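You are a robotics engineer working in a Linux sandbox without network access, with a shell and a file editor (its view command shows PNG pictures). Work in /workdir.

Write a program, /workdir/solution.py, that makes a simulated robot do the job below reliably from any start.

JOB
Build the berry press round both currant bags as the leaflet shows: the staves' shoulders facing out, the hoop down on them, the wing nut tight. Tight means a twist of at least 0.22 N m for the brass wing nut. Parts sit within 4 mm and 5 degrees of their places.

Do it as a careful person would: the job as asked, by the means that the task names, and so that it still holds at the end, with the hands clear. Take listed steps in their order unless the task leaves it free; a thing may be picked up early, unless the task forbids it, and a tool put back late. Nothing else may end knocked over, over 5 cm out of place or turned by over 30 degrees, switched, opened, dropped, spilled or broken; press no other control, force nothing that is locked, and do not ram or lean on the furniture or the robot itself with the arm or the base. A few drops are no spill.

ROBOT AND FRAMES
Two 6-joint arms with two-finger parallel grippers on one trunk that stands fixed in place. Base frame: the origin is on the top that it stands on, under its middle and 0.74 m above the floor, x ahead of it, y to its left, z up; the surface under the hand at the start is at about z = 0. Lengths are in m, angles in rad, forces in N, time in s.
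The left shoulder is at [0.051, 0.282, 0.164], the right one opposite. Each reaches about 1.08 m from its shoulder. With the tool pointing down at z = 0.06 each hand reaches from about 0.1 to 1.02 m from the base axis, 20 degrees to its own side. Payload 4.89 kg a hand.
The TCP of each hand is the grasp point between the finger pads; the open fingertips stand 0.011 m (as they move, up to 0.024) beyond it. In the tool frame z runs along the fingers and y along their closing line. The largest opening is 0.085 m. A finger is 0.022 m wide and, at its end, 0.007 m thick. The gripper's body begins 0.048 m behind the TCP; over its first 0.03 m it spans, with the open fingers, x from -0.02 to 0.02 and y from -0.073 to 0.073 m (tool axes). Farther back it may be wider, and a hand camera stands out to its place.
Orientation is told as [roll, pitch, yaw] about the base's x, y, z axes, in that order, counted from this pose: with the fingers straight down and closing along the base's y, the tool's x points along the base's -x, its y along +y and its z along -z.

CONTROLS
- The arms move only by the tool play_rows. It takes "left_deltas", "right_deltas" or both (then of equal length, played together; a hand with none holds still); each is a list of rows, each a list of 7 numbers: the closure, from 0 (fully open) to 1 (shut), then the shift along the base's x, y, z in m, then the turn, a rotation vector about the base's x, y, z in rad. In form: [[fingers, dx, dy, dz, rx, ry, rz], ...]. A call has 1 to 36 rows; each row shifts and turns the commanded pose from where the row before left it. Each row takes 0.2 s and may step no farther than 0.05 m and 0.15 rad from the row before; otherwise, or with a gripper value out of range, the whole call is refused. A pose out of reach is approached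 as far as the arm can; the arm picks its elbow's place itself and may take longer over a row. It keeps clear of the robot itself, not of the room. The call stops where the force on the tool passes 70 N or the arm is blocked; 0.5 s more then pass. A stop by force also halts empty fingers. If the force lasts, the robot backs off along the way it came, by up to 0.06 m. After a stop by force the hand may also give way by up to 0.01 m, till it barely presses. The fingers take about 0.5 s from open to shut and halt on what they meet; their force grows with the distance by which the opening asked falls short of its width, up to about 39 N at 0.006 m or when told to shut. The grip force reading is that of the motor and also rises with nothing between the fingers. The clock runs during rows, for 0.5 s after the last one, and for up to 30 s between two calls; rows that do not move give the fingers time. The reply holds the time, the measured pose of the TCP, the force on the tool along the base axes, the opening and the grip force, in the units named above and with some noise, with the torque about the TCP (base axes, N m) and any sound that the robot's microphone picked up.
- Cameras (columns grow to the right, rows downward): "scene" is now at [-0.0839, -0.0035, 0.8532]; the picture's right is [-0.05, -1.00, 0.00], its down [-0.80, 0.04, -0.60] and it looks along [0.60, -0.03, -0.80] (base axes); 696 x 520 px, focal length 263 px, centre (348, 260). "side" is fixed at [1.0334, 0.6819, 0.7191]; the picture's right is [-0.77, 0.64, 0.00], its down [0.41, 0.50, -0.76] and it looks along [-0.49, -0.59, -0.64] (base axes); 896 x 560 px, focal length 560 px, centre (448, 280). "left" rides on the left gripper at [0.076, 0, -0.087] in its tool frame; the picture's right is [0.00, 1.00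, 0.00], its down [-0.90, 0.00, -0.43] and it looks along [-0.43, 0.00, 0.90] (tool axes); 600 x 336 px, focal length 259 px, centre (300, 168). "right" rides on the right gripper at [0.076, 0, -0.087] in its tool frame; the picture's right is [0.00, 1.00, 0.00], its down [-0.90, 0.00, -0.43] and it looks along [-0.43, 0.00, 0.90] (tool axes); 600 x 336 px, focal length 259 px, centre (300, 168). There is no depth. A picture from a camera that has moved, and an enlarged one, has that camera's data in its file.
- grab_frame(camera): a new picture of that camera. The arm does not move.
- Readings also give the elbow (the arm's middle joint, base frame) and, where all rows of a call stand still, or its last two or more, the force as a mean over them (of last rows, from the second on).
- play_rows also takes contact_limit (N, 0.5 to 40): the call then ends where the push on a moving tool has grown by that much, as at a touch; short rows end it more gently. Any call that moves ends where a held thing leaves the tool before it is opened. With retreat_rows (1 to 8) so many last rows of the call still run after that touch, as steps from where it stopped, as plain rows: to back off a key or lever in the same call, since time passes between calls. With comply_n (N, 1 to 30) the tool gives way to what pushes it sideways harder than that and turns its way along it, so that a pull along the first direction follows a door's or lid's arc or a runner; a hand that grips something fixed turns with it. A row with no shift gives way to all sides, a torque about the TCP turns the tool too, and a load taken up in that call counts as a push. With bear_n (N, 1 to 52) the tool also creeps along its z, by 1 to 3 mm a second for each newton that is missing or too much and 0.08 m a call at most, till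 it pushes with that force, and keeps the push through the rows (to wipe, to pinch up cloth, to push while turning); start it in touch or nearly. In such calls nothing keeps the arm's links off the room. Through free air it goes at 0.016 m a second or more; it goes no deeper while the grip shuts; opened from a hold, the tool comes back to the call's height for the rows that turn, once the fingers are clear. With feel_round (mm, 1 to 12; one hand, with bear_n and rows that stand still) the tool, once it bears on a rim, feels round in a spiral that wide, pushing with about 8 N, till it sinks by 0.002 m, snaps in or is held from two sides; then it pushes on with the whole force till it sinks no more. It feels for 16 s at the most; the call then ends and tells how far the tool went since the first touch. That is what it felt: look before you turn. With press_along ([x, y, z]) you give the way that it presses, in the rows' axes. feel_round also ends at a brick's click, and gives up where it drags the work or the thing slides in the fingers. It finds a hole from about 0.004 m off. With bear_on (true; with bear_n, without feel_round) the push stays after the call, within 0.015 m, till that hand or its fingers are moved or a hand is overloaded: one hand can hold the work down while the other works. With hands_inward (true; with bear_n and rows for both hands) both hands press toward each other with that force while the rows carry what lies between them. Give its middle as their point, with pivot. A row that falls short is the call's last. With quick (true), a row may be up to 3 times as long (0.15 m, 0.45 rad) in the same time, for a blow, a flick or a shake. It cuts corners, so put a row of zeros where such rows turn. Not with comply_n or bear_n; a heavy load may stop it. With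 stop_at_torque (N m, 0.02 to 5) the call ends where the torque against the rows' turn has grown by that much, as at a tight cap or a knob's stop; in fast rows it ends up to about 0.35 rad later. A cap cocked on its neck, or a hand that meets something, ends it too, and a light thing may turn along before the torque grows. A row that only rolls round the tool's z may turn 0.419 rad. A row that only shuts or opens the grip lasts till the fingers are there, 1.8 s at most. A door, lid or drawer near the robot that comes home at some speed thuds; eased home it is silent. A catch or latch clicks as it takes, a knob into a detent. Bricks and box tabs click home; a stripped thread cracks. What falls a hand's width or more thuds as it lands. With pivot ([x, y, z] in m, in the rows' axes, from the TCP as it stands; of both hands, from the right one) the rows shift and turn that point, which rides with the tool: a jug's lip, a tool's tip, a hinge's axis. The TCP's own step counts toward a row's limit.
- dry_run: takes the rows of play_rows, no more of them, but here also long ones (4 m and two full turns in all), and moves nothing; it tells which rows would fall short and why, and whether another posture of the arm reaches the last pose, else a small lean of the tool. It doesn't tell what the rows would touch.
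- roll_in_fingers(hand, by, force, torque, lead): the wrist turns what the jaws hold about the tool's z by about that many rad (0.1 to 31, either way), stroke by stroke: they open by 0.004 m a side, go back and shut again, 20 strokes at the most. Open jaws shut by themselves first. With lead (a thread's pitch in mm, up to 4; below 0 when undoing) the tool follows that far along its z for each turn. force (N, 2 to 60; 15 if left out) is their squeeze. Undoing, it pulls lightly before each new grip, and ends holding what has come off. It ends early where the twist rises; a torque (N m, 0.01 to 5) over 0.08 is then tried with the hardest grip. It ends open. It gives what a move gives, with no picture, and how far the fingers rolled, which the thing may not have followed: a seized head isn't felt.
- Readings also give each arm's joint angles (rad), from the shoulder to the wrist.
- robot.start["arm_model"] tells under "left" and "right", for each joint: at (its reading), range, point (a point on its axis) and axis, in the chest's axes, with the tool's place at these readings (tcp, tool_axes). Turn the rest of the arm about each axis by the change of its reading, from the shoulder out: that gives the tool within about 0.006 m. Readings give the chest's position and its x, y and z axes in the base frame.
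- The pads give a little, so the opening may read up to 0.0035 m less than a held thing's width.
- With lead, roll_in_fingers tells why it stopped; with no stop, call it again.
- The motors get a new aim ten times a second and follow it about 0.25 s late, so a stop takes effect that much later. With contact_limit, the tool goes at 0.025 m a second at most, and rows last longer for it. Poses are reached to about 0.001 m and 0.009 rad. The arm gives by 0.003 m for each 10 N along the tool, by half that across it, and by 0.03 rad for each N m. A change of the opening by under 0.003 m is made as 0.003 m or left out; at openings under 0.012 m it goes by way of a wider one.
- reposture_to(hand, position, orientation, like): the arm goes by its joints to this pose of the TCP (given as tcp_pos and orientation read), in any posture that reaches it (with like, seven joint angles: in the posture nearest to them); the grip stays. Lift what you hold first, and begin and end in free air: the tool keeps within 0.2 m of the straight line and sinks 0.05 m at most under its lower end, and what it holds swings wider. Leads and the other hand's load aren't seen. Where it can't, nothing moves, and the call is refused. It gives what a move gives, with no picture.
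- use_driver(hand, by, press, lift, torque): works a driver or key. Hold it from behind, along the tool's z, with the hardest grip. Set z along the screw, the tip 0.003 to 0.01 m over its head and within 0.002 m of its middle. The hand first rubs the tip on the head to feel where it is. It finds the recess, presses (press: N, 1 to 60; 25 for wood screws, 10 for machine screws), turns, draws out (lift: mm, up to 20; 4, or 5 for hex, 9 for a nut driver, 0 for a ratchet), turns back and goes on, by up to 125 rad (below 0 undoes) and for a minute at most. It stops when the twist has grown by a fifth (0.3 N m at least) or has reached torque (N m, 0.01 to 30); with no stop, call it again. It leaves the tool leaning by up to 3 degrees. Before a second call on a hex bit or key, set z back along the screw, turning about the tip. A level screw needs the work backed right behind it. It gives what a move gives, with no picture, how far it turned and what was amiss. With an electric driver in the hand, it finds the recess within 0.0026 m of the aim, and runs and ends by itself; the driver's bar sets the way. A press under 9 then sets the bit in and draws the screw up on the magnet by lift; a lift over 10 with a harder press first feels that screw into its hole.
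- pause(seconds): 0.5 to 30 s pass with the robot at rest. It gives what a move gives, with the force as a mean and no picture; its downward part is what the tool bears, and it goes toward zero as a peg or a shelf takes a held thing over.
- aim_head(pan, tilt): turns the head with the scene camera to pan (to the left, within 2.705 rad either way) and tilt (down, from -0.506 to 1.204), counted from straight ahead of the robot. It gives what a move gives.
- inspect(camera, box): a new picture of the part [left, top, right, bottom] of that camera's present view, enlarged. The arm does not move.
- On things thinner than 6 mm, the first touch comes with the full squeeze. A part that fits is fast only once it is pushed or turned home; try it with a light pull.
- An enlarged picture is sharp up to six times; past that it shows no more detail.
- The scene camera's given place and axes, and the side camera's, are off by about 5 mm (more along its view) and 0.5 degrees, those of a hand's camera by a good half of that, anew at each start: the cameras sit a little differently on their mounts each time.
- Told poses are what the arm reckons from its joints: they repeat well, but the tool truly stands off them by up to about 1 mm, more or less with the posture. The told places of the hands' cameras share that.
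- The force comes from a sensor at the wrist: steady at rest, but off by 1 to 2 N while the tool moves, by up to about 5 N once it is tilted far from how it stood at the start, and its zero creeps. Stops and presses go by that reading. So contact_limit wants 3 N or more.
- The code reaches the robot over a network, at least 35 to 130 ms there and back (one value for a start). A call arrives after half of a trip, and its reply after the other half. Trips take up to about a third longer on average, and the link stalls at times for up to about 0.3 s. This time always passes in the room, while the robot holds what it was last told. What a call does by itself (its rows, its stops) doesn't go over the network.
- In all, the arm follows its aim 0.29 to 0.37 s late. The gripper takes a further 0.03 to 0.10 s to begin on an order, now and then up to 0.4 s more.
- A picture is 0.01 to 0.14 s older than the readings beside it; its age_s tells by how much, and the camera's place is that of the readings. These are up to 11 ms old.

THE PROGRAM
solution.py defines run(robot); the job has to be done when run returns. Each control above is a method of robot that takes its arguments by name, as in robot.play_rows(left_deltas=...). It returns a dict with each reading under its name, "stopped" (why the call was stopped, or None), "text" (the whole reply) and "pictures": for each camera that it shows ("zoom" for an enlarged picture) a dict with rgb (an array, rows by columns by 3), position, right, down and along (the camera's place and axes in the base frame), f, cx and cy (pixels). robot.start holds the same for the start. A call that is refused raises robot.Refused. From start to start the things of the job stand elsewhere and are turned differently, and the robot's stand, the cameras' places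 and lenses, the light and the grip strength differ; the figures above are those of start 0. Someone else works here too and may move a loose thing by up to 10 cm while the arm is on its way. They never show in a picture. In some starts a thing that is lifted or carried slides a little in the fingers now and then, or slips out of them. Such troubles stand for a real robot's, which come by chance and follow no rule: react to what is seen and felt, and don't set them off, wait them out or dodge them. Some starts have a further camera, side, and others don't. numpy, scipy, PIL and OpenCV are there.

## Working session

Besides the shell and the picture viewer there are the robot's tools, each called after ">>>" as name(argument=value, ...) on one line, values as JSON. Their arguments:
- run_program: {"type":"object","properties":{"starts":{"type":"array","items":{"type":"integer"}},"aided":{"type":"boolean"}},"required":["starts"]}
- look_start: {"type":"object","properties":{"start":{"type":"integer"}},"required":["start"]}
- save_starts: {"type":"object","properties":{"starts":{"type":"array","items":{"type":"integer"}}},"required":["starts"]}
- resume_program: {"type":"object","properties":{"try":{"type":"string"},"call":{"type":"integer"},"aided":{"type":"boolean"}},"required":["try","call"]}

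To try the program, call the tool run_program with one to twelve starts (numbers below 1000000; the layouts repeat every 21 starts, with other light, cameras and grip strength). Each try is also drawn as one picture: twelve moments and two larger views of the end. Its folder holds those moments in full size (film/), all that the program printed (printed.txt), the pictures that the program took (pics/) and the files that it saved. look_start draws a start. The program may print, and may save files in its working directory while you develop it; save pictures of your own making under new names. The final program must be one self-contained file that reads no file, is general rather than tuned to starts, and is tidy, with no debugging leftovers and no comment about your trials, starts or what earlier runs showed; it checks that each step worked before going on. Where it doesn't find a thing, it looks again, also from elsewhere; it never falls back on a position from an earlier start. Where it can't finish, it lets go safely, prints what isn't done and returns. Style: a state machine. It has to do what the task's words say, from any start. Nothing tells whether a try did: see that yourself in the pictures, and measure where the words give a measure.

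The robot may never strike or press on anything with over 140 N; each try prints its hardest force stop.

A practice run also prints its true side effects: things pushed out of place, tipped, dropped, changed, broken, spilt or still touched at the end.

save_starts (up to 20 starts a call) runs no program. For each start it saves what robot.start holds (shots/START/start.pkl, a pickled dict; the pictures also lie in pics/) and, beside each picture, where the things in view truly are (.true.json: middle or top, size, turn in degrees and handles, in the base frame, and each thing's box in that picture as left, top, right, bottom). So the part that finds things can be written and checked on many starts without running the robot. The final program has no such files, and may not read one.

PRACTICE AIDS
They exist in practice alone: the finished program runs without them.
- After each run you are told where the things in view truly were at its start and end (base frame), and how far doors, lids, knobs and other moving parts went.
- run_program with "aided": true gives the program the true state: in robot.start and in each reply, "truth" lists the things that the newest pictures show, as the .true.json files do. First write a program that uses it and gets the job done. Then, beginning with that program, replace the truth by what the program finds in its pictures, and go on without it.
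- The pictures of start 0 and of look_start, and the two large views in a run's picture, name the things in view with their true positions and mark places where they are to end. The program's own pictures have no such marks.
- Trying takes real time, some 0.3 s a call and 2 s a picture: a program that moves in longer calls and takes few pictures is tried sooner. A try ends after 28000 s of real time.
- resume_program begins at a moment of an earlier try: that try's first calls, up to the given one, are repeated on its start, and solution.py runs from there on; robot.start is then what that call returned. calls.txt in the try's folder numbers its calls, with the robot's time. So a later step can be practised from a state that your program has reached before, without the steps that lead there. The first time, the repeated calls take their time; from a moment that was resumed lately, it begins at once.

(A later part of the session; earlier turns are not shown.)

```bash
cd /workdir && sed -n 268,300p src/70_job.py && cat src/60_plan.py
```

```text
        tool = part.frame @ grasp.frame
        arm.move(shifted(tool, APPROACH * way_out(tool)), 0.05)
        if arm.creep(tool, 4 * MM, 6) and apart(arm.pose, tool)[0] > 3 * MM:
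            raise Setback(f"the fingers met something at the {part.kind.name}")
        arm.set_width(0)
        note("  gripped", (arm.width - grasp.width) / MM, arm.squeeze, arm.force)  # dev
        if not grasp.closed_at(arm.width):
            raise Setback(f"the fingers did not close on the {part.kind.name}")
        held = inverse(arm.pose) @ part.frame
        held[1, 3] = inverse(grasp.frame)[1, 3]
        if arm.creep(shifted(arm.pose, 0.02 * UP), 4 * MM, 20):
            raise Setback(f"the {part.kind.name} did not come up")
        self.held, self.refuges = held, 0
        self.way_back = Transfer(grasp, 0, part.frame, self.transfer.pick_slack, 0)
        return self.bring

    def bring(self):
        """Carries the part over its goal and measures both there."""
        arm, part, transfer = self.arm, self.part, self.transfer
        if part.kind.name == "nut" and transfer.slot is not None:
            transfer.goal = transfer.goal @ pose(axes=rot_z(STROKE - roll_of(arm.side, transfer.goal @ inverse(self.held))))
        tool = transfer.goal @ inverse(self.held)
        self.go(arm, self.raised(arm, tool))
        made_out = self.look_in_hand()
        if transfer.slot is None:
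            return self.hand_over if transfer.onward else self.lower
        shift, angle = apart(transfer.goal @ inverse(self.held), tool)
        if made_out and (shift > 2.5 * MM or angle > 2 * DEG):
            grasp = Grasp(inverse(self.held), transfer.grasp.width)
            (made_out,), (transfer.place_slack,) = rated(arm, transfer.goal, [grasp], self.ground(BOLD), SLACKS[1:])
        if not made_out:
            raise Setback(f"the {part.kind.name} has slid in the fingers")
        within = inverse(self.base.frame) @ transfer.goal


# ---------------------------------------------------------------- grasps (mm, in each part's frame)

STEEPEST = 62 * DEG
APPROACH = 30 * MM
THINNEST = 1.5 * MM


class Grasp:
    """The tool's pose on a part, the width between the pads, and how well it holds (1 at best).

    The fingers may close by `play` more than that width.
    """

    def __init__(self, frame, width, worth=1.0, play=4.5 * MM):
        self.frame, self.width, self.worth, self.play = frame, width, worth, play

    def closed_at(self, width):
        """Whether fingers that halt at a width have the part."""
        return max(self.width - self.play, THINNEST) < width < self.width + 2.5 * MM


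def pinches(tip, closing, approach, width, worth):
    """The two grasps, one for each side that the camera can be on, with the fingertips round `tip`."""
    tcp = np.array(tip) * MM - fingertip(width * MM) * approach
    return [Grasp(pose(tcp, np.column_stack([np.cross(way, approach), way, approach])), width * MM, worth)
            for way in (closing, -closing)]


def from_above(spots, floor, closing, width, leans):
    """Grasps round each (x, y, worth) that reach down to `floor` and lean about the closing line."""
    grasps = []
    for (x, y, worth), lean in itertools.product(spots, leans):
        approach = turn(closing * lean * DEG) @ -UP
        tip = np.array([x, y, floor + 11 * abs(np.sin(lean * DEG))]) + 5 * approach * [1, 1, 0]
        grasps += pinches(tip, closing, approach, width, worth - abs(lean) / 150)
    return grasps


def all_round(middles, closing, width, bites):
    """Grasps from every side, with the fingertips by each bite beyond a middle."""
    start = np.roll(closing, 1)
    return [grasp for middle, bite, angle in itertools.product(middles, bites, range(0, 360, 15))
            for approach in [turn(closing * angle * DEG) @ start]
            for grasp in pinches(middle + bite * approach, closing, approach, width, 1 - (max(bites) - bite) / 40)]


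def in_sight(grasps):
    """Prefers the grasps whose camera looks at a tall part from the side."""
    return [Grasp(grasp.frame, grasp.width, grasp.worth * (1 if grasp.frame[2, 0] < 0 else 0.6)) for grasp in grasps]


def facing_in(grasps):
    """The grasps whose camera is on the side of the part's middle, where the fingers don't hide it."""
    return [grasp for grasp in grasps if grasp.frame[:2, 0] @ grasp.frame[:2, 3] < 0]


def flush(shape, grasp):
    """Whether the fingers close on the faces that the grasp means, and not on a wider piece of the part."""
    return shape.distance(carry(grasp.frame, hand_points(grasp.width + 2 * MM))).min() > 0


def rough_grasps(part):
    """Grasps from above across a part as it lies, whatever edges they meet. The squeeze may turn the part."""
    skin, grasps = (carry(part.frame, part.shape.skin) - part.middle) / MM, []
    for yaw, lean, aside, bite in itertools.product(range(0, 180, 10), (-30, 0, 30), (-24, -12, 0, 12, 24), (9, 15, 21, 27)):
        closing = rot_z(yaw * DEG)[1]
        approach = turn(closing * lean * DEG) @ -UP
        axes = np.column_stack([np.cross(closing, approach), closing, approach])
        strip = (skin @ axes)[np.abs(skin @ axes[:, 0] - aside) < 11]
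        depths = strip[:, 2] - strip[:, 2].min(initial=np.inf)
        gripped = strip[depths < bite - 2, 1]
        if len(gripped) and np.ptp(gripped) < 60:
            width, tip = np.ptp(gripped), [aside, (gripped.min() + gripped.max()) / 2, strip[:, 2].min() + bite]
            worth = (width / np.ptp(strip[:, 1])) ** 4 * np.exp(bite / 40 - width / 30 - abs(aside) / 40 - abs(lean) / 100)
            grasps += pinches(part.middle / MM + axes @ tip, closing, approach, np.ceil(width), worth)
    grasps = sorted(grasps, key=lambda grasp: -grasp.worth)[:600]
    return [Grasp(inverse(part.frame) @ grasp.frame, grasp.width, grasp.worth, grasp.width - 2 * MM) for grasp in grasps]


def both_signs(values):
    return sorted({sign * value for value in values for sign in (1, -1)})


LEANS = both_signs((0, 10, 15, 20, 25, 30, 35))
FITTING = {
    "bag": from_above([(x, 28.3, 1.42 - abs(x) / 50) for x in both_signs((20, 22, 25))], 42, Y_AXIS, 42, LEANS[1:-1]),
    "stave": in_sight(from_above([(-3, y, 1 - abs(y) / 30) for y in (-4, 0, 4)], 76, X_AXIS, 12, LEANS)),
    "hoop": facing_in(from_above([(88, 0, 1), (-88, 0, 1)], 1, Y_AXIS, 14, LEANS)),
    "board": from_above([(x, 28, 1 - abs(x) / 100) for x in both_signs((0, 6, 12, 18, 24))], 14, Y_AXIS, 14, LEANS),
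    "block": from_above([(x, 0, 1.2 - abs(x) / 100) for x in both_signs((20, 23, 27, 31))], 5, Y_AXIS, 24, LEANS),
    "plate": [grasp for yaw in range(0, 180, 36) for grasp in from_above([(0, 0, 1)], 7.5, rot_z(yaw * DEG)[1], 31, [0])],
    "nut": from_above([(0, 0, 1)], 4, Y_AXIS, 31, [0])}
SHIFTING = {
    "bag": all_round([(x, 29, 35) for x in (-15, 0, 15)], Y_AXIS, 43.6, (-18, -8)) + all_round([(0, 28, 35)], UP, 70, (0, 8)),
    "stave": (all_round([(0, 0, 38), (0, 0, 50), (0, 0, 62), (-3, 0, 76)], Y_AXIS, 30, (-3, 0, 4, 8))
              + all_round([(0, 0, 38), (0, 0, 50), (0, 0, 60)], X_AXIS, 18, (0, 5, 10))),
    "hoop": FITTING["hoop"] + [grasp for yaw in range(30, 360, 20) for spot in [rot_z(yaw * DEG)[0]]
                               for grasp in from_above([(*73.8 * spot[:2], 0.8)], 2, spot, 4, [0])],
    "board": (all_round([(x, 28, 20) for x in (-25, 0, 25)], Y_AXIS, 14, (0, 5)) + all_round([(0, 28, 14)], UP, 28, (0, 6))
              + all_round([(0, 31.9, 6)], Y_AXIS, 47.8, (0, 4))
              + all_round([(-30, 14, 6), (0, 14, 6), (30, 14, 6), (-18, 45, 6), (0, 48, 6), (18, 45, 6)], UP, 12, (0, 4))),
    "block": [grasp for closing in (Y_AXIS, UP) for grasp in all_round([(x, 0, 12) for x in (-25, 0, 25)], closing, 24, (0, 6))],
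    "plate": (all_round([(0, 0, 12)], Y_AXIS, 32, (0, 4)) + all_round([(0, 0, 18)], Y_AXIS, 32, (0, 4))
              + all_round([(x, 0, 3) for x in (-28, 0, 28)], Y_AXIS, 35.6, (-2, 1))
              + all_round([(-32, 0, 3), (32, 0, 3)], UP, 6, (0, 4))),
    "nut": (all_round([(0, 0, 11)], Y_AXIS, 31, (-2, 2, 7)) + all_round([(0, 0, 11)], UP, 22, (0, 6))
            + all_round([(-33, 0, 20), (33, 0, 20)], Y_AXIS, 6.4, (0, 6)))}
SHIFTING = {name: [grasp for grasp in grasps if flush(KINDS[name].shape, grasp)] for name, grasps in SHIFTING.items()}


# ---------------------------------------------------------------- choosing a grasp

SLACKS = np.array([16, 10, 6, 3]) * MM
IN_HAND = np.ones(1), np.zeros(1)


def way_out(tool):
    """The most upward direction in which the open fingers slide off what is between them."""
    return unit(UP - tool[2, 1] * tool[:3, 1])


def tools_at(frame, grasps):
    return frame @ np.array([grasp.frame for grasp in grasps])


def hand_room(ground, tools, grasps, slacks):
    """For each tool pose, how freely the hand opens and leaves (0: not at all, 1: easily), and the opening's best slack."""
    merit, slack = np.zeros(len(grasps)), np.zeros(len(grasps))
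    widths = np.array([grasp.width for grasp in grasps])
    backed = np.array([shifted(tool, APPROACH * way_out(tool)) for tool in tools])
    for width in np.unique(widths):
        index = np.flatnonzero(widths == width)
        closed = ground.clearance(spread(tools[index], hand_points(width)))
        index, closed = index[closed > 0], closed[closed > 0]
        for extra in slacks:
            opening = min(width + extra, WIDEST)
            room = np.min([closed, *(ground.clearance(spread(frames[index], hand_points(opening))) for frames in (tools, backed))], 0)
            value = np.minimum(room, opening / 2 - width / 2) + 0.1 * room
            better = (room > 0) & (value > merit[index])
            merit[index[better]], slack[index[better]] = value[better], extra
    return np.sqrt(np.minimum(merit / (6 * MM), 1.3)), slack


def rated(arm, frame, grasps, ground, slacks=SLACKS):
    """How well each grasp suits a part at a pose (0: not at all), and by how much more to open for it."""
    merit, slack = np.zeros(len(grasps)), np.zeros(len(grasps))
    tools = tools_at(frame, grasps)
    index = np.flatnonzero((-tools[:, 2, 2] > np.cos(STEEPEST)) & (np.abs(tools[:, 2, 1]) < 0.83))
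    for lift in (0, 0.05, 0.11):
        if len(index):
            lifted = np.array([shifted(tool, lift * UP) for tool in tools[index]])
            index = index[arm_room(arm, lifted, ground, arm.other.parking) > 0]
    if len(index):
        merit[index], slack[index] = hand_room(ground, tools[index], [grasps[k] for k in index], slacks)
    return merit, slack


def pick_rating(arm, part, grasps, ground):
    """Rates grasps where a part is now. Those near one that has failed on it count less."""
    merit, slack = rated(arm, part.frame, grasps, ground)
    for k in np.flatnonzero(merit):
        alike = sum(np.dot(apart(grasps[k].frame, failed.frame), (1 / 0.02, 1 / 0.6)) < 1 for failed in part.failed_grasps)
        merit[k] *= grasps[k].worth * 0.5 ** alike
    return merit, slack


def slides_off(shape, frame, grasp, slack):
    """Whether the open hand comes onto the part without touching it."""
    tool = frame @ grasp.frame
    points = hand_points(grasp.width + max(slack, 6 * MM))
    points = carry(inverse(frame), np.vstack([carry(shifted(tool, share * APPROACH * way_out(tool)), points) for share in (0, 0.4, 1)]))
    near = points[np.linalg.norm(points - shape.middle, axis=1) < shape.radius + 2 * MM]
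    return not len(near) or shape.distance(near).min() > 1.2 * MM


class Transfer:
    """A grasp that takes a part from where it is to a goal.

    `slot` is its place in the press. Without one the goal is a spot on the table, or a meeting
    in the air where the other hand takes the part with the grasp `onward`.
    """

    def __init__(self, grasp, pick_slack, goal, place_slack, merit, slot=None, onward=None):
        self.grasp, self.pick_slack, self.goal, self.place_slack = grasp, pick_slack, goal, place_slack
        self.merit, self.slot, self.onward, self.tries = merit, slot, onward, 0


def best_transfer(arm, part, grasps, goals, ground, picks):
    """The best transfer of a part to one of the goals, given as (slot, pose), or None."""
    pick, pick_slack = picks
    index = np.flatnonzero(pick)
    options = []
    for slot, goal in goals if len(index) else ():
        place, place_slack = rated(arm, goal, [grasps[k] for k in index], ground, SLACKS[1:])
        options += [Transfer(grasps[k], pick_slack[k], goal, slack, pick[k] * merit * (0.3 if ground.give else 1), slot)
                    for k, merit, slack in zip(index, place, place_slack) if merit > 0]
    for option in sorted(options, key=lambda option: -option.merit):
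        if ((not option.pick_slack or slides_off(part.shape, part.frame, option.grasp, option.pick_slack))
                and slides_off(part.shape, option.goal, option.grasp, option.place_slack)):
            return option
    return None


def free_poses(arm, ground, shape, rest, count=6):
    """For the level spots on the arm's side of the press with the most room round them, the poses that fit there."""
    middle = next(thing.frame[1, 3] for thing in ground.things if thing.shape is BASE)
    spots = np.array([(x, middle + arm.side * y, 0) for x in np.arange(0.36, 0.62, 0.015) for y in np.arange(0.12, 0.52, 0.015)])
    spots[:, 2] = ground.heights(spots)
    frames, fits = [standing(shape, rot_z(yaw * DEG) @ rest) for yaw in range(0, 360, 30)], []
    for frame in frames:
        under = spots[:, None] + thinned(carry(frame, shape.skin) * [1, 1, 0], 4 * MM)
        rise = ground.heights(under, MARGINS[-1]).max(1) - MARGINS[-1] - ground.heights(under).min(1)
        fits.append((rise < MM) & (spots[:, 2] < 10 * MM))
    crowd = sum(np.maximum(ground.heights(spots[:, None] + layer(circle(reach, 48), 0), MARGINS[-1]) - 0.03, 0).mean(1) / reach
                for reach in (0.04, 0.07, 0.1, 0.14))
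    cost = crowd + 0.3 * np.linalg.norm(spots[:, :2] - [0.52, middle + 0.3 * arm.side], axis=1) - 0.2 * np.mean(fits, axis=0)
    chosen = []
    for k in np.argsort(cost):
        if len(chosen) < count and any(fit[k] for fit in fits) and all(np.linalg.norm(spots[k] - spots[j]) > 0.05 for j in chosen):
            chosen.append(k)
    return [[shifted(frame, spots[k]) for frame, fit in zip(frames, fits) if fit[k]] for k in chosen]


def suit(grasps, rest):
    """Which grasps can set a part down on a rest."""
    tools = tools_at(pose(axes=rest), grasps)
    return (-tools[:, 2, 2] > np.cos(STEEPEST)) & (np.abs(tools[:, 2, 1]) < 0.2)


def onward_grasps(kind, rest):
    """The grasps that take a part on from a rest: into the press if it is upright, else to a more upright rest."""
    if rest[2, 2] > 0.9:
        return FITTING[kind.name]
    grasps = SHIFTING[kind.name]
    useful = np.any([suit(grasps, other) for other in kind.rests if other[2, 2] > rest[2, 2] + 0.5], axis=0)
    return list(itertools.compress(grasps, useful & suit(grasps, rest)))


def set_down(arm, part, grasps, picks, things, lowest=-2):
    """A transfer to a free spot that leaves the part as upright as it can, and easy to take on from there, or None.

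    Only rests that are more upright than `lowest` count (1: upright, 0: on a side, -1: upside down).
    """
    ground = Ground(things)
    for rest in sorted(part.kind.rests, key=lambda rest: -rest[2, 2]):
        merit, onward = picks[0] * suit(grasps, rest) * (rest[2, 2] > lowest), onward_grasps(part.kind, rest)
        merit[np.argsort(-merit)[40:]] = 0
        for goals in free_poses(arm, ground, part.shape, rest) if merit.any() and onward else ():
            promises = [rated(arm, goal, onward, ground)[0].max() for goal in goals]
            goals = [(None, goal) for goal, promise in zip(goals, promises) if promise > 0.7 * max(promises)]
            transfer = best_transfer(arm, part, grasps, goals, ground, (merit, picks[1]))
            if transfer:
                return transfer
    return None


# ---------------------------------------------------------------- passing a part from hand to hand

DRAWN_BACK = pose([0, 0, -0.15])
HANDS_APART = 14 * MM
MEETINGS = np.array([pose(spot, axes) for spot in itertools.product((0.45, 0.55), (-0.15, 0, 0.15), (0.28, 0.36))
                     for axes in Rotation.random(400, random_state=0).as_matrix()])


@functools.lru_cache(maxsize=None)
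def hand_models(width):
    """A hand that holds a width, as a search tree, and the points that it sweeps as it opens and draws back."""
    swept = [hand_points(width + slack) - back * UP for slack, back in ((0, 0), (SLACKS[0], 0), (SLACKS[0], 0.03))]
    return cKDTree(hand_points(width)), thinned(np.vstack(swept), 6 * MM)


def hand_gap(one, other):
    """The least gap between two hands while a part passes from one's grasp to the other's."""
    return min(hand_models(a.width)[0].query(carry(inverse(a.frame) @ b.frame, hand_models(b.width)[1]),
                                             distance_upper_bound=0.03)[0].min() for a, b in ((one, other), (other, one)))


def meeting(arm, hold, take, ground):
    """A pose of the part at which both arms reach their grasps and can draw back from them, or None."""
    sides = [(arm, MEETINGS @ hold.frame), (arm.other, MEETINGS @ take.frame)]
    reached = np.all([posture(each.side, frames, -0.2)[0] for each, tools in sides for frames in (tools, tools @ DRAWN_BACK)], 0)
    awkward = np.maximum(sides[0][1][:, 2, 2], sides[1][1][:, 2, 2]) + MEETINGS[:, 2, 3]
    for k in sorted(np.flatnonzero(reached), key=awkward.__getitem__)[:150]:
        if all(arm_room(each, tools[k:k + 1] @ DRAWN_BACK, ground, others[k])[0] > 10 * MM
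               and ground.depth(spread(np.array([tools[k], tools[k] @ DRAWN_BACK]), hand_points(WIDEST)), TRAVEL_MARGIN).max() < -0.02
               for (each, tools), (_, others) in (sides, sides[::-1])):
            return MEETINGS[k]
    return None


def pass_on(arm, part, grasps, picks, things):
    """A transfer to a meeting with the other hand, which takes the part so that it can stand it upright, or None."""
    def free_to_pass(grasp, frame, slack):
        head_on = pose(axes=DOWN) @ inverse(grasp.frame)
        return slides_off(part.shape, frame, grasp, slack) and slides_off(part.shape, head_on, grasp, SLACKS[0])

    holds = [k for k in np.flatnonzero(picks[0]) if free_to_pass(grasps[k], part.frame, picks[1][k])]
    if not holds:
        return None
    ground, takes = Ground(things), FITTING[part.kind.name] + SHIFTING[part.kind.name]
    takes = [grasp for grasp in itertools.compress(takes, suit(takes, UPRIGHT)) if free_to_pass(grasp, np.eye(4), SLACKS[1])]
    spots = [goals[k] for goals in free_poses(arm.other, ground, part.shape, UPRIGHT, 1) for k in (0, len(goals) // 2)]
    worths = np.max([np.zeros(len(takes)), *(rated(arm.other, spot, takes, ground, SLACKS[1:2])[0] for spot in spots)], axis=0)
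    pairs = [(picks[0][k] * worth * take.worth * (1 - take.frame[2, 2]) / 2, k, take)
             for k in holds for take, worth in zip(takes, worths) if worth > 0 and take.frame[:3, 2] @ grasps[k].frame[:3, 2] < 0.4]
    free = (pair for pair in sorted(pairs, key=first, reverse=True)[:2000] if hand_gap(grasps[pair[1]], pair[2]) > HANDS_APART)
    for merit, k, take in itertools.islice(free, 20):
        goal = meeting(arm, grasps[k], take, ground)
        if goal is not None:
            return Transfer(grasps[k], picks[1][k], goal, SLACKS[0], merit, onward=take)
    return None
```

```bash
cd /workdir && cat src/40_arm.py src/20_parts.py
```

```text
# ---------------------------------------------------------------- the arms

DOWN = np.diag([-1.0, 1.0, -1.0])
ROLL_LIMIT, LEEWAY = 2.92, 0.06
UNKNOWN_MOUNT = np.eye(4)
PICTURE = np.array([600, 336])
BALLS = np.array([0.065, 0.068] + [0.057] * 11 + [0.055] * 8 + [0.065] * 4 + [0.06, 0.1, 0.075])
UPPER_ARM, LINKS = slice(0, 13), slice(0, -3)


def wrist_of(side, tcp, along):
    """The wrist's place from the shoulder, the axes of the arm's plane, and the line of zero roll."""
    wrist = tcp - 0.242 * along - [0.06, 0.42 * side, 0.164]
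    swing = np.arctan2(wrist[..., 1], wrist[..., 0])
    swing = swing + side * np.arcsin(np.minimum(0.134 / np.linalg.norm(wrist[..., :2], axis=-1), 1))
    out = np.stack([np.cos(swing), np.sin(swing), 0 * swing], -1)
    across = np.cross(UP, out)
    return wrist, out, across, unit(np.cross(along, across))


def roll_of(side, frames):
    along, back = frames[..., :3, 2], -frames[..., :3, 0]
    zero = wrist_of(side, frames[..., :3, 3], along)[3]
    return np.arctan2((np.cross(zero, along) * back).sum(-1), (zero * back).sum(-1))


def rolled(side, tcp, along, roll):
    zero = wrist_of(side, tcp, along)[3]
    x_axis = -np.cos(roll) * zero - np.sin(roll) * np.cross(zero, along)
    return pose(tcp, np.column_stack([x_axis, np.cross(along, x_axis), along]))


def posture(side, frames, leeway=0.0):
    """Whether the arm reaches each of the tool's poses, and the middles of the balls that fill its links.

    Plans stay a little inside the joints' ranges; `leeway` (rad) gives that back for the moves themselves.
    """
    along = frames[:, :3, 2]
    wrist, out, across, zero = wrist_of(side, frames[:, :3, 3], along)
    knuckle = wrist - 0.1 * zero
    ahead, high = (knuckle * out).sum(1), knuckle[:, 2]
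    bend = np.arccos(np.clip((ahead ** 2 + high ** 2 - 0.425 ** 2 - 0.392 ** 2) / (2 * 0.425 * 0.392), -1, 1))
    lean = np.arctan2(ahead, high) - np.arctan2(0.392 * np.sin(bend), 0.425 + 0.392 * np.cos(bend))
    pitch = lean + bend - np.arctan2(-zero[:, 2], (zero * out).sum(1))
    reaches = (bend > 0.4 - leeway) & (bend < 2.757 + leeway / 4) & (np.abs(lean) < 1.5) & (ahead > 0.02)
    reaches &= (np.abs(pitch - 1.55) < 1.85 + leeway) & (np.abs((along * across).sum(1)) < 0.88 + leeway / 2)
    reaches &= np.abs(roll_of(side, frames)) < ROLL_LIMIT + leeway
    elbow = 0.425 * (np.sin(lean)[:, None] * out + np.cos(lean)[:, None] * UP)
    offset = -side * 0.134 * across
    balls = [[0.8 * offset, 1.12 * offset], np.linspace(1.03 * offset, elbow + 1.03 * offset, 12)[1:],
             np.linspace(elbow, knuckle - offset, 8), [knuckle - offset / 2, knuckle, (knuckle + wrist) / 2, wrist],
             [wrist + 0.07 * along, wrist + 0.14 * along, wrist + 0.21 * along]]
    return reaches, np.concatenate(balls).transpose(1, 0, 2) + [0.06, 0.42 * side, 0.164]


def glide(side, start, end, speed=0.22, spin=0.65):
    """One pose a row from `start` to `end`, eased at both ends. Long turns keep the roll in range."""
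    length, angle = apart(start, end)
    rolls = roll_of(side, np.array([start, end]))
    by_roll = angle > 0.5 or abs(rolls[1] - rolls[0]) > np.pi
    if by_roll:
        angle = max(angle, abs(rolls[1] - rolls[0]))
    cruise = max(length / speed, angle / spin) / 0.2
    for slower in 1.1 ** np.arange(25):
        count = int(np.ceil(cruise * slower)) + 2
        pace = np.minimum(np.minimum(np.arange(count), np.arange(count)[::-1]) + 0.8, 2.2)
        poses = []
        for share in np.cumsum(pace) / pace.sum():
            tcp = start[:3, 3] + share * (end[:3, 3] - start[:3, 3])
            if by_roll:
                along = unit(start[:3, 2] + share * (end[:3, 2] - start[:3, 2]))
                poses.append(rolled(side, tcp, along, rolls[0] + share * (rolls[1] - rolls[0])))
            else:
                poses.append(between(start, end, share))
        if all(apart(a, b)[1] < 0.148 for a, b in zip([start, *poses], poses)):
            break
    return poses


def looking(eye, target, swing=0.0):
    """The tool's pose that sets its camera at `eye`, aimed at `target`, with the fingers toward `swing`."""
    axes = levelling(-UP, unit(np.subtract(target, eye))) @ rot_z(swing) @ rot_y(np.arctan2(-SIGHT[0], SIGHT[2])) @ DOWN
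    return pose(eye - axes @ LENS, axes)


class Arm:
    """One arm with its gripper and its camera."""

    def __init__(self, robot, name):
        self.robot, self.name, self.side = robot, name, 1 if name == "left" else -1
        self.closure, self.mount, self.other = 0.0, UNKNOWN_MOUNT, None
        self.parking, self.waiting = pose([0.34, 0.56 * self.side, 0.48], DOWN), pose([0.40, 0.26 * self.side, 0.42], DOWN)
        self.focal = robot.start["pictures"][name]["f"]
        self.read(robot.start)

    def read(self, reply):
        axes = Rotation.from_euler("xyz", reply[self.name + "_orientation"]).as_matrix() @ DOWN
        self.pose = pose(reply[self.name + "_tcp_pos"], axes)
        self.force = np.array(reply[self.name + "_force"])
        self.torque = np.array(reply[self.name + "_wrist_torque"])
        self.width = reply[self.name + "_grip_width"]
        self.squeeze = reply[self.name + "_gripper_force"]
        self.reply = reply

    def follow(self, poses, **options):
        """Plays one row for each pose. Gives the reason if the robot stopped early."""
        aim = self.pose
        for first_row in range(0, len(poses), 36):
            rows = []
            for goal in poses[first_row:first_row + 36]:
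                shift = np.round(goal[:3, 3] - aim[:3, 3], 4)
                spin = np.round(turn_vector(goal[:3, :3] @ aim[:3, :3].T), 4)
                rows.append([self.closure, *shift.tolist(), *spin.tolist()])
                aim = pose(aim[:3, 3] + shift, turn(spin) @ aim[:3, :3])
            if self.play(rows, **options):
                return self.reply["stopped"]
        return None

    def play(self, rows, **options):
        self.read(self.robot.play_rows(**{self.name + "_deltas": rows}, **options))
        note("   ", self.name, len(rows), options, "at", self.pose[:3, 3] / MM, "roll", self.roll, "F", self.force, "T", self.torque, "w", self.width / MM, self.reply["stopped"], level=2)  # dev
        return self.reply["stopped"]

    @property
    def roll(self):
        return roll_of(self.side, self.pose)

    def roll_to(self, roll, step, **options):
        """Turns the tool about its own z, by `step` a row at the most."""
        angle = self.roll - roll
        count = min(int(abs(angle) / step) + 1, 36)
        spin = np.round(self.pose[:3, 2] * np.clip(angle / count, -step, step), 4)
        return self.play([[self.closure, 0, 0, 0, *spin.tolist()]] * count, **options)

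    def move(self, end, speed=0.22, **options):
        return self.follow([*glide(self.side, self.pose, end, speed), end], **options)

    def creep(self, end, step, limit):
        """Moves in short rows till it is there or touches something. Gives the reason if it stopped."""
        length, angle = apart(self.pose, end)
        count = int(max(length / step, angle / (3 * DEG))) + 1
        return self.follow([between(self.pose, end, (k + 1) / count) for k in range(count)], contact_limit=limit)

    def set_width(self, width):
        self.closure = float(np.clip(1 - width / WIDEST, 0, 1))
        return self.follow([self.pose] * 3)

    def hand(self):
        return [(fingers(round(min(self.width, WIDEST) / MM)), self.pose)]

    def picture(self, window=None):
        """The camera's whole picture, or an enlarged window (left, top, right, bottom) of it."""
        if window is None:
            return self.robot.grab_frame(camera=self.name)["pictures"][self.name]
        return self.robot.inspect(camera=self.name, box=[int(v) for v in window])["pictures"]["zoom"]

    def view(self, window=None):
        return View(self.picture(window), self.mount, self.hand())

    def close_view(self, shape, frame):
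        """A view that is enlarged round a posed shape."""
        camera = self.pose @ pose(LENS, np.column_stack([Y_AXIS, np.cross(SIGHT, Y_AXIS), SIGHT])) @ self.mount
        local = carry(inverse(camera) @ frame, shape.corners)
        pixels = np.clip(PICTURE / 2 + self.focal * local[:, :2] / np.maximum(local[:, 2:], 0.02), 0, PICTURE)
        low, high = pixels.min(0), pixels.max(0)
        size = PICTURE / 12 * np.clip(np.ceil(12 * ((high - low + 36) / PICTURE).max()), 4, 12)
        corner = np.clip(np.round((low + high - size) / 2), 0, PICTURE - size)
        return self.view(None if size[0] == PICTURE[0] else [*corner, *(corner + size)])

    def wide_view(self):
        """The part of the picture above the fingers, at more than twice the detail."""
        tiles = [[self.picture((u, v, u + 250, v + 140)) for u in (50, 300)] for v in (0, 140)]
        whole = np.vstack([np.hstack([tile["rgb"] for tile in row]) for row in tiles])
        return View(dict(tiles[0][0], rgb=whole), self.mount, self.hand())


# ---------------------------------------------------------------- the parts (mm, each on its own foot)

def decagon(apothem):
    return circle(apothem / np.cos(18 * DEG), 10, 18 * DEG)


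def ring(inner, outer, z0, z1, pieces):
    ends = [(circle(inner, pieces)[[k - 1, k]], circle(outer, pieces)[[k - 1, k]]) for k in range(pieces)]
    return [prism(np.vstack(pair), z0, z1) for pair in ends]


SPINDLE = np.vstack([prism(circle(7, 16), 41, 195), layer(circle(5, 16), 197)])
SPOUT = box(-12, 12, -128, -107, 28, 40.4)
BASE = Shape(
    [SPINDLE],
    rims=[layer(circle(108, 64), 40.4), layer(circle(104, 64), 40.4), layer(decagon(80.4), 46.4), layer(decagon(53.9), 46.4),
          *(turned(layer(rectangle(57.7, 76.2, -15.2, 15.2), 46.4), k * 36 * DEG) for k in range(10))],
    plain=[prism(circle(108), 0, 40.4), prism(decagon(80.4), 31, 46.4), SPOUT], skin=12)
RIB_AND_SPOUT = Shape([box(-53, 53, -5, 5, 31, 41), SPOUT], plain=[SPINDLE], skin=12)

STAVE = Shape([np.vstack([layer(rectangle(-7, 7, -13, 13), 0), box(-9, 9, -15, 15, 2, 74)]),
               np.vstack([box(-9, 3, -15, 15, 74, 91), layer(rectangle(-7.3, 0.2, -14, 14), 96)])], spacing=2)
BAG = Shape([np.vstack([layer(half_round(48.4, 7.8, 11), 0), prism(half_round(50.9, 7.2, 11), 12, 54),
                        layer(half_round(49.5, 8.35, 11), 67)])], plain=[prism(half_round(44, 13, 11), 60, 69)], skin=4)
SEAM = np.array([(x, 27.5, 68) for x in np.arange(-25, 25, 0.25)]) * MM
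BOARD = Shape([prism(half_round(55.8, 8, 15), 0, 11.9), box(-39.7, 39.7, 21.1, 34.8, 11.9, 27.7)])
BLOCK = Shape([box(-44.8, 44.8, -11.8, 11.8, 0, 23.8)])
PLATE = Shape([box(-42.7, 42.7, -17.8, 17.8, 0, 6), prism(circle(16, 20), 6, 18)], rims=[layer(circle(7.5, 16), 18)], spacing=2)
WING = slab([(13, 3.5), (30.2, 6.8), (43.6, 16.8), (43.6, 27.4), (36.4, 32), (13, 20.6)], -3.2, 3.2)
NUT = Shape([prism(circle(16, 20), 0, 22), WING, turned(WING, np.pi)], rims=[layer(circle(7.3, 16), 22)], spacing=2)
EAR = box(74.5, 96.4, -7, 7, 1.2, 14.8)
HOOP = Shape([*ring(72.3, 75.3, 0, 16, 32), EAR, turned(EAR, np.pi)], spacing=4)

LEAFLET = Shape([slab([(0, 0), (-143, 267.5), (-145, 266.5), (-2, 0)], -210, 210), box(-195, -2, -210, 210, 0, 1.5)],
                spacing=8, skin=8)
BEHIND = Shape([box(-200, -175, -900, 900, 100, 280), box(-90, -40, -20, 20, 100, 850)], spacing=500, skin=15)
MAT = box(-135, 135, -145, 145, 0, 8)
RACK = Shape([MAT, *(box(x - 2.8, x + 2.8, -135, 135, 8, 20) for x in (-123, -97.3, -57.7, -32.2))], spacing=6, skin=20)
TRAY = Shape([MAT, *(turned(box(60, 82, -5, 5, 8, 16), k * np.pi / 2) + [-52, -62, 0] for k in range(4))],
             plain=[prism(circle(6.5, 8), 8, 22) + [-52, -62, 0]], spacing=6, skin=20)


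# ---------------------------------------------------------------- the hand (mm, in the tool's frame)

WIDEST = 85.3 * MM


def fingertip(width):
    """How far the fingertips stand beyond the TCP at an opening (m)."""
    return np.sqrt(0.0571 ** 2 - (width / 2 - 0.0049) ** 2) - 0.032


@functools.lru_cache(maxsize=None)
def fingers(width_mm):
    gap, tip = width_mm / 2, fingertip(width_mm * MM) / MM
    elbow = [(58 + width_mm / 6, -62 - width_mm / 4), (58 + width_mm / 6, -76 - width_mm / 4)]
    across = [(11, [(gap, tip), (gap + 7, tip), (gap + 7, tip - 37.5), (gap, tip - 37.5)]),
              (7.5, [(gap + 7, tip - 6.5), (gap + 14, tip - 6.5), (gap + 14, tip - 40), (gap + 7, tip - 40)]),
              (14, [(gap + 3, tip - 37), (gap + 32, tip - 37), *elbow, (gap + 3, tip - 52)]),
              (19.5, [(gap + 2, tip - 38), (gap + 14, tip - 38), (20, -84), (6, -84)])]
    bodies = [slab(profile, -half, half)[:, [1, 0, 2]] for half, profile in across]
    return Shape([*bodies, *(body * [1, -1, 1] for body in bodies)], spacing=50, skin=4)


PALM = Shape([np.vstack([layer(rectangle(-20, 20, -22, 22), -48), box(-33, 33, -43, 43, -101, -78)]),
              prism(circle(40, 12), -165, -101), box(-57, -30, -20, 20, -123, -82),
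              box(64, 99, -14, 14, -117, -81), box(30, 90, -14, 14, -140, -108)], spacing=50, skin=9)
PADS = pose([0, 0, 0.012])
LENS = np.array([0.076, 0.0, -0.087])
SIGHT = unit(np.array([-0.431, 0.0, 0.902]))
```

```bash
cd /workdir && grep -n "!!\|handover\|taken\|gripped\|==" runs/035_start64/log.txt | tail -50; grep -n "force" runs/035_start64/log.txt | cut -c1-260 | head; sed -n 255,268p src/70_job.py
```

```text
496: 440   641   gripped 0.1 40.1 [1.7 1.4 0]
513: 454   665 == board 1 left [0.651 0.129 0.022] merit 0.413 16 3 give 0 t 856.1
523: 463   674   gripped 0.1 39.2 [-0.1 1.3 -1]
542: 479   701 == board 0 left [0.598 0.393 0.021] merit 0.413 16 3 give 0 t 908.1
552: 488   709   gripped 0.1 39.8 [1 1.6 0.4]
555: 490   712 !! Setback the left arm did not arrive: stopped in row 10 (left hand): the held thing left the tool; the commanded pose is now the measured one
581: 525   746 == board None left [0.595 0.39 0.006] merit 0.62 16 16 give 0 t 959.9
591: 534   758   gripped -33.7 12.3 [-0.1 0.9 10.5]
592: 534   758 !! Setback the fingers did not close on the board
618: 569   793 == board None left [0.595 0.388 0.007] merit 0.31 16 16 give 0 t 1017.6
628: 578   804   gripped 0.3 39.1 [0.7 0.9 -0.3]
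632: 581   811   handover gap 19.9 [-0.5 -0.8 0.2] [0.433 0.771 -0.467]
638: 587   822   taken None 0.833 -14 [1.6 -0.6 4.2] 48.1
641: 589   828 !! Setback the right hand did not get the board
656: 602   848 == board None left [0.595 0.387 0.008] merit 0.385 16 16 give 0 t 1098.7
666: 611   856   gripped 0.3 39.9 [1 2.3 0.4]
670: 614   863   handover gap 16.6 [0.588 -0.562 -0.581] [-0.5 0.8 0.1]
676: 620   874   taken None 0.451 -14 [2.3 -1.4 1.4] 48.1
679: 622   879 !! Setback the right hand did not get the board
694: 635   899 == board None left [0.595 0.386 0.008] merit 0.203 16 16 give 0 t 1170.4
704: 644   907   gripped 0.3 39.8 [0.9 1.8 -0.2]
708: 647   914   handover gap 19.7 [-0.5 -0.8 0.2] [0.438 0.768 -0.467]
714: 653   925   taken None 0.71 -14 [1 0.8 2.8] 48.1
717: 655   931 !! Setback the right hand did not get the board
732: 668   952 == board None left [0.594 0.386 0.008] merit 0.101 16 16 give 0 t 1240.7
742: 677   959   gripped -33.7 40 [-0.7 4.2 16.4]
743: 677   959 !! Setback the fingers did not close on the board
769: 702   987 == board None left [0.596 0.384 0.006] merit 0.0388 16 16 give 0 t 1281.0
779: 711   998   gripped 0.3 39.9 [0.8 1.6 -0.9]
783: 714  1006   handover gap 18.1 [-0.5 -0.8 0.2] [0.461 0.758 -0.462]
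789: 720  1016   taken None 0.55 -14 [1.2 0 3.2] 48.1
792: 722  1023 !! Setback the right hand did not get the board
807: 735  1042 == board None left [0.594 0.383 0.008] merit 0.0194 16 16 give 0 t 1359.2
817: 744  1049   gripped -19.5 3.4 [0.6 -0.1 3.3]
818: 744  1049 !! Setback the fingers did not close on the board
844: 778  1087 == board None left [0.46 0.452 0.013] merit 0.918 16 16 give 0 t 1400.3
854: 787  1098   gripped 0.3 39.3 [0.8 1 2.4]
859: 791  1107   handover gap 15.1 [-0.783 -0.481 0.395] [0.776 0.261 -0.574]
865: 797  1118   taken None 0.991 0.1 [1 -0.3 5] 48.1
882: 812  1163 == board 0 right [0.554 -0.372 0.023] merit 0.413 16 3 give 0 t 1497.4
892: 821  1170   gripped 0.1 39.9 [0.8 -0.8 0.6]
918: 842  1203 == block 0 left [0.631 0.262 0.02] merit 0.571 16 10 give 0 t 1466.5
929: 852  1212   gripped -0.1 39.7 [1 0.5 -0.6]
947: 867  1233 == block 1 left [0.47 0.386 0.019] merit 0.432 16 10 give 0 t 1605.3
958: 877  1242   gripped -0.1 39.7 [1.5 0.8 0]
983: 898  1271 == block 1 left [0.446 -0.031 0.14] merit 0.571 16 10 give 0 t 1668.0
993: 905  1279 == plate 0 right [0.655 -0.3 0.015] merit 1.01 16 10 give 0 t 1561.1
1004: 915  1290   gripped -0.6 39.4 [1.6 -0.6 0.7]
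1022: 930  1313 == nut 0 left [0.459 0.208 0.024] merit 0.585 16 10 give 0 t 1690.2
1033: 940  1323   gripped -0.6 40 [1.8 1.2 -1]
92: 109   207     right 19 {'contact_limit': 6} at [412.8 -89 100.6] roll -1.86 F [0.9 0.1 -0.5] T [-0.14 0.15 0.04] w 40.3 stopped in row 19 (right hand): the force on the tool changed by as much as was asked; the commanded pose now lies on the row's line, as
118: 131   241     right 9 {'contact_limit': 6} at [602.4 -178.6 90.8] roll -0.216 F [-0.3 0.5 3.2] T [-0.08 0.07 0.03] w 30 stopped in row 9 (right hand): the force on the tool changed by as much as was asked; the commanded pose now lies on the row's line, as
143: 153   267     right 19 {'contact_limit': 6} at [469.7 -83.1 99.8] roll -1.92 F [0.8 1 -0.4] T [-0.28 0.12 0.02] w 42 stopped in row 19 (right hand): the force on the tool changed by as much as was asked; the commanded pose now lies on the row's line, as f
187: 183   299     right 21 {'contact_limit': 6} at [433.8 5.9 135.1] roll -0.692 F [-0.2 0.6 2.5] T [-0.13 0.01 0.02] w 12 stopped in row 21 (right hand): the force on the tool changed by as much as was asked; the commanded pose now lies on the row's line, as
214: 206   327     right 21 {'contact_limit': 6} at [397.9 -10.1 134.0] roll -0.00754 F [-0.1 1 2.5] T [-0.21 0.05 0.01] w 12 stopped in row 21 (right hand): the force on the tool changed by as much as was asked; the commanded pose now lies on the row's line, 
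241: 229   357     right 21 {'contact_limit': 6} at [473.3 -2.4 135.8] roll -1.31 F [-0.7 0.5 1.8] T [-0.09 -0.1 0.02] w 12 stopped in row 20 (right hand): the force on the tool changed by as much as was asked; the commanded pose now lies on the row's line, as
269: 253   388     right 20 {'contact_limit': 6} at [378.2 -44.5 134.6] roll 0.762 F [0.3 0.5 2.7] T [-0.18 0.07 0.03] w 12 stopped in row 19 (right hand): the force on the tool changed by as much as was asked; the commanded pose now lies on the row's line, as
297: 277   424     right 21 {'contact_limit': 6} at [504.5 -46 137.8] roll 1.54 F [0.3 1.1 2.5] T [-0.2 0.12 0.07] w 12 stopped in row 20 (right hand): the force on the tool changed by as much as was asked; the commanded pose now lies on the row's line, as far
324: 300   450     right 20 {'contact_limit': 6} at [382.1 -84.1 158.3] roll 1.54 F [-0.1 -0.2 0] T [-0.12 0.08 0] w 12 stopped in row 8 (right hand): the force on the tool changed by as much as was asked; the commanded pose now lies on the row's line, as far 
325: 301   453     right 16 {'contact_limit': 8} at [382.3 -84.3 144.5] roll 1.54 F [0.2 0.3 2.2] T [-0.11 0 0.01] w 12 stopped in row 16 (right hand): the force on the tool changed by as much as was asked; the commanded pose now lies on the row's line, as far
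        self.go(arm, self.raised(arm, ready))
        if arm.move(ready, 0.1, contact_limit=8):
            raise Setback("the hand met something on its way down")
        views.append(self.look_at_part())
        self.confirm(views, 3 * MM)
        show("approach", views[-1], [part], self.parts())  # dev
        if self.accept() or apart(part.frame, planned)[0] > 3 * MM or apart(part.frame, planned)[1] > 3 * DEG:
            self.rise()
            return self.choose
        return self.grip

    def grip(self):
        arm, part, grasp = self.arm, self.part, self.transfer.grasp
        tool = part.frame @ grasp.frame
```

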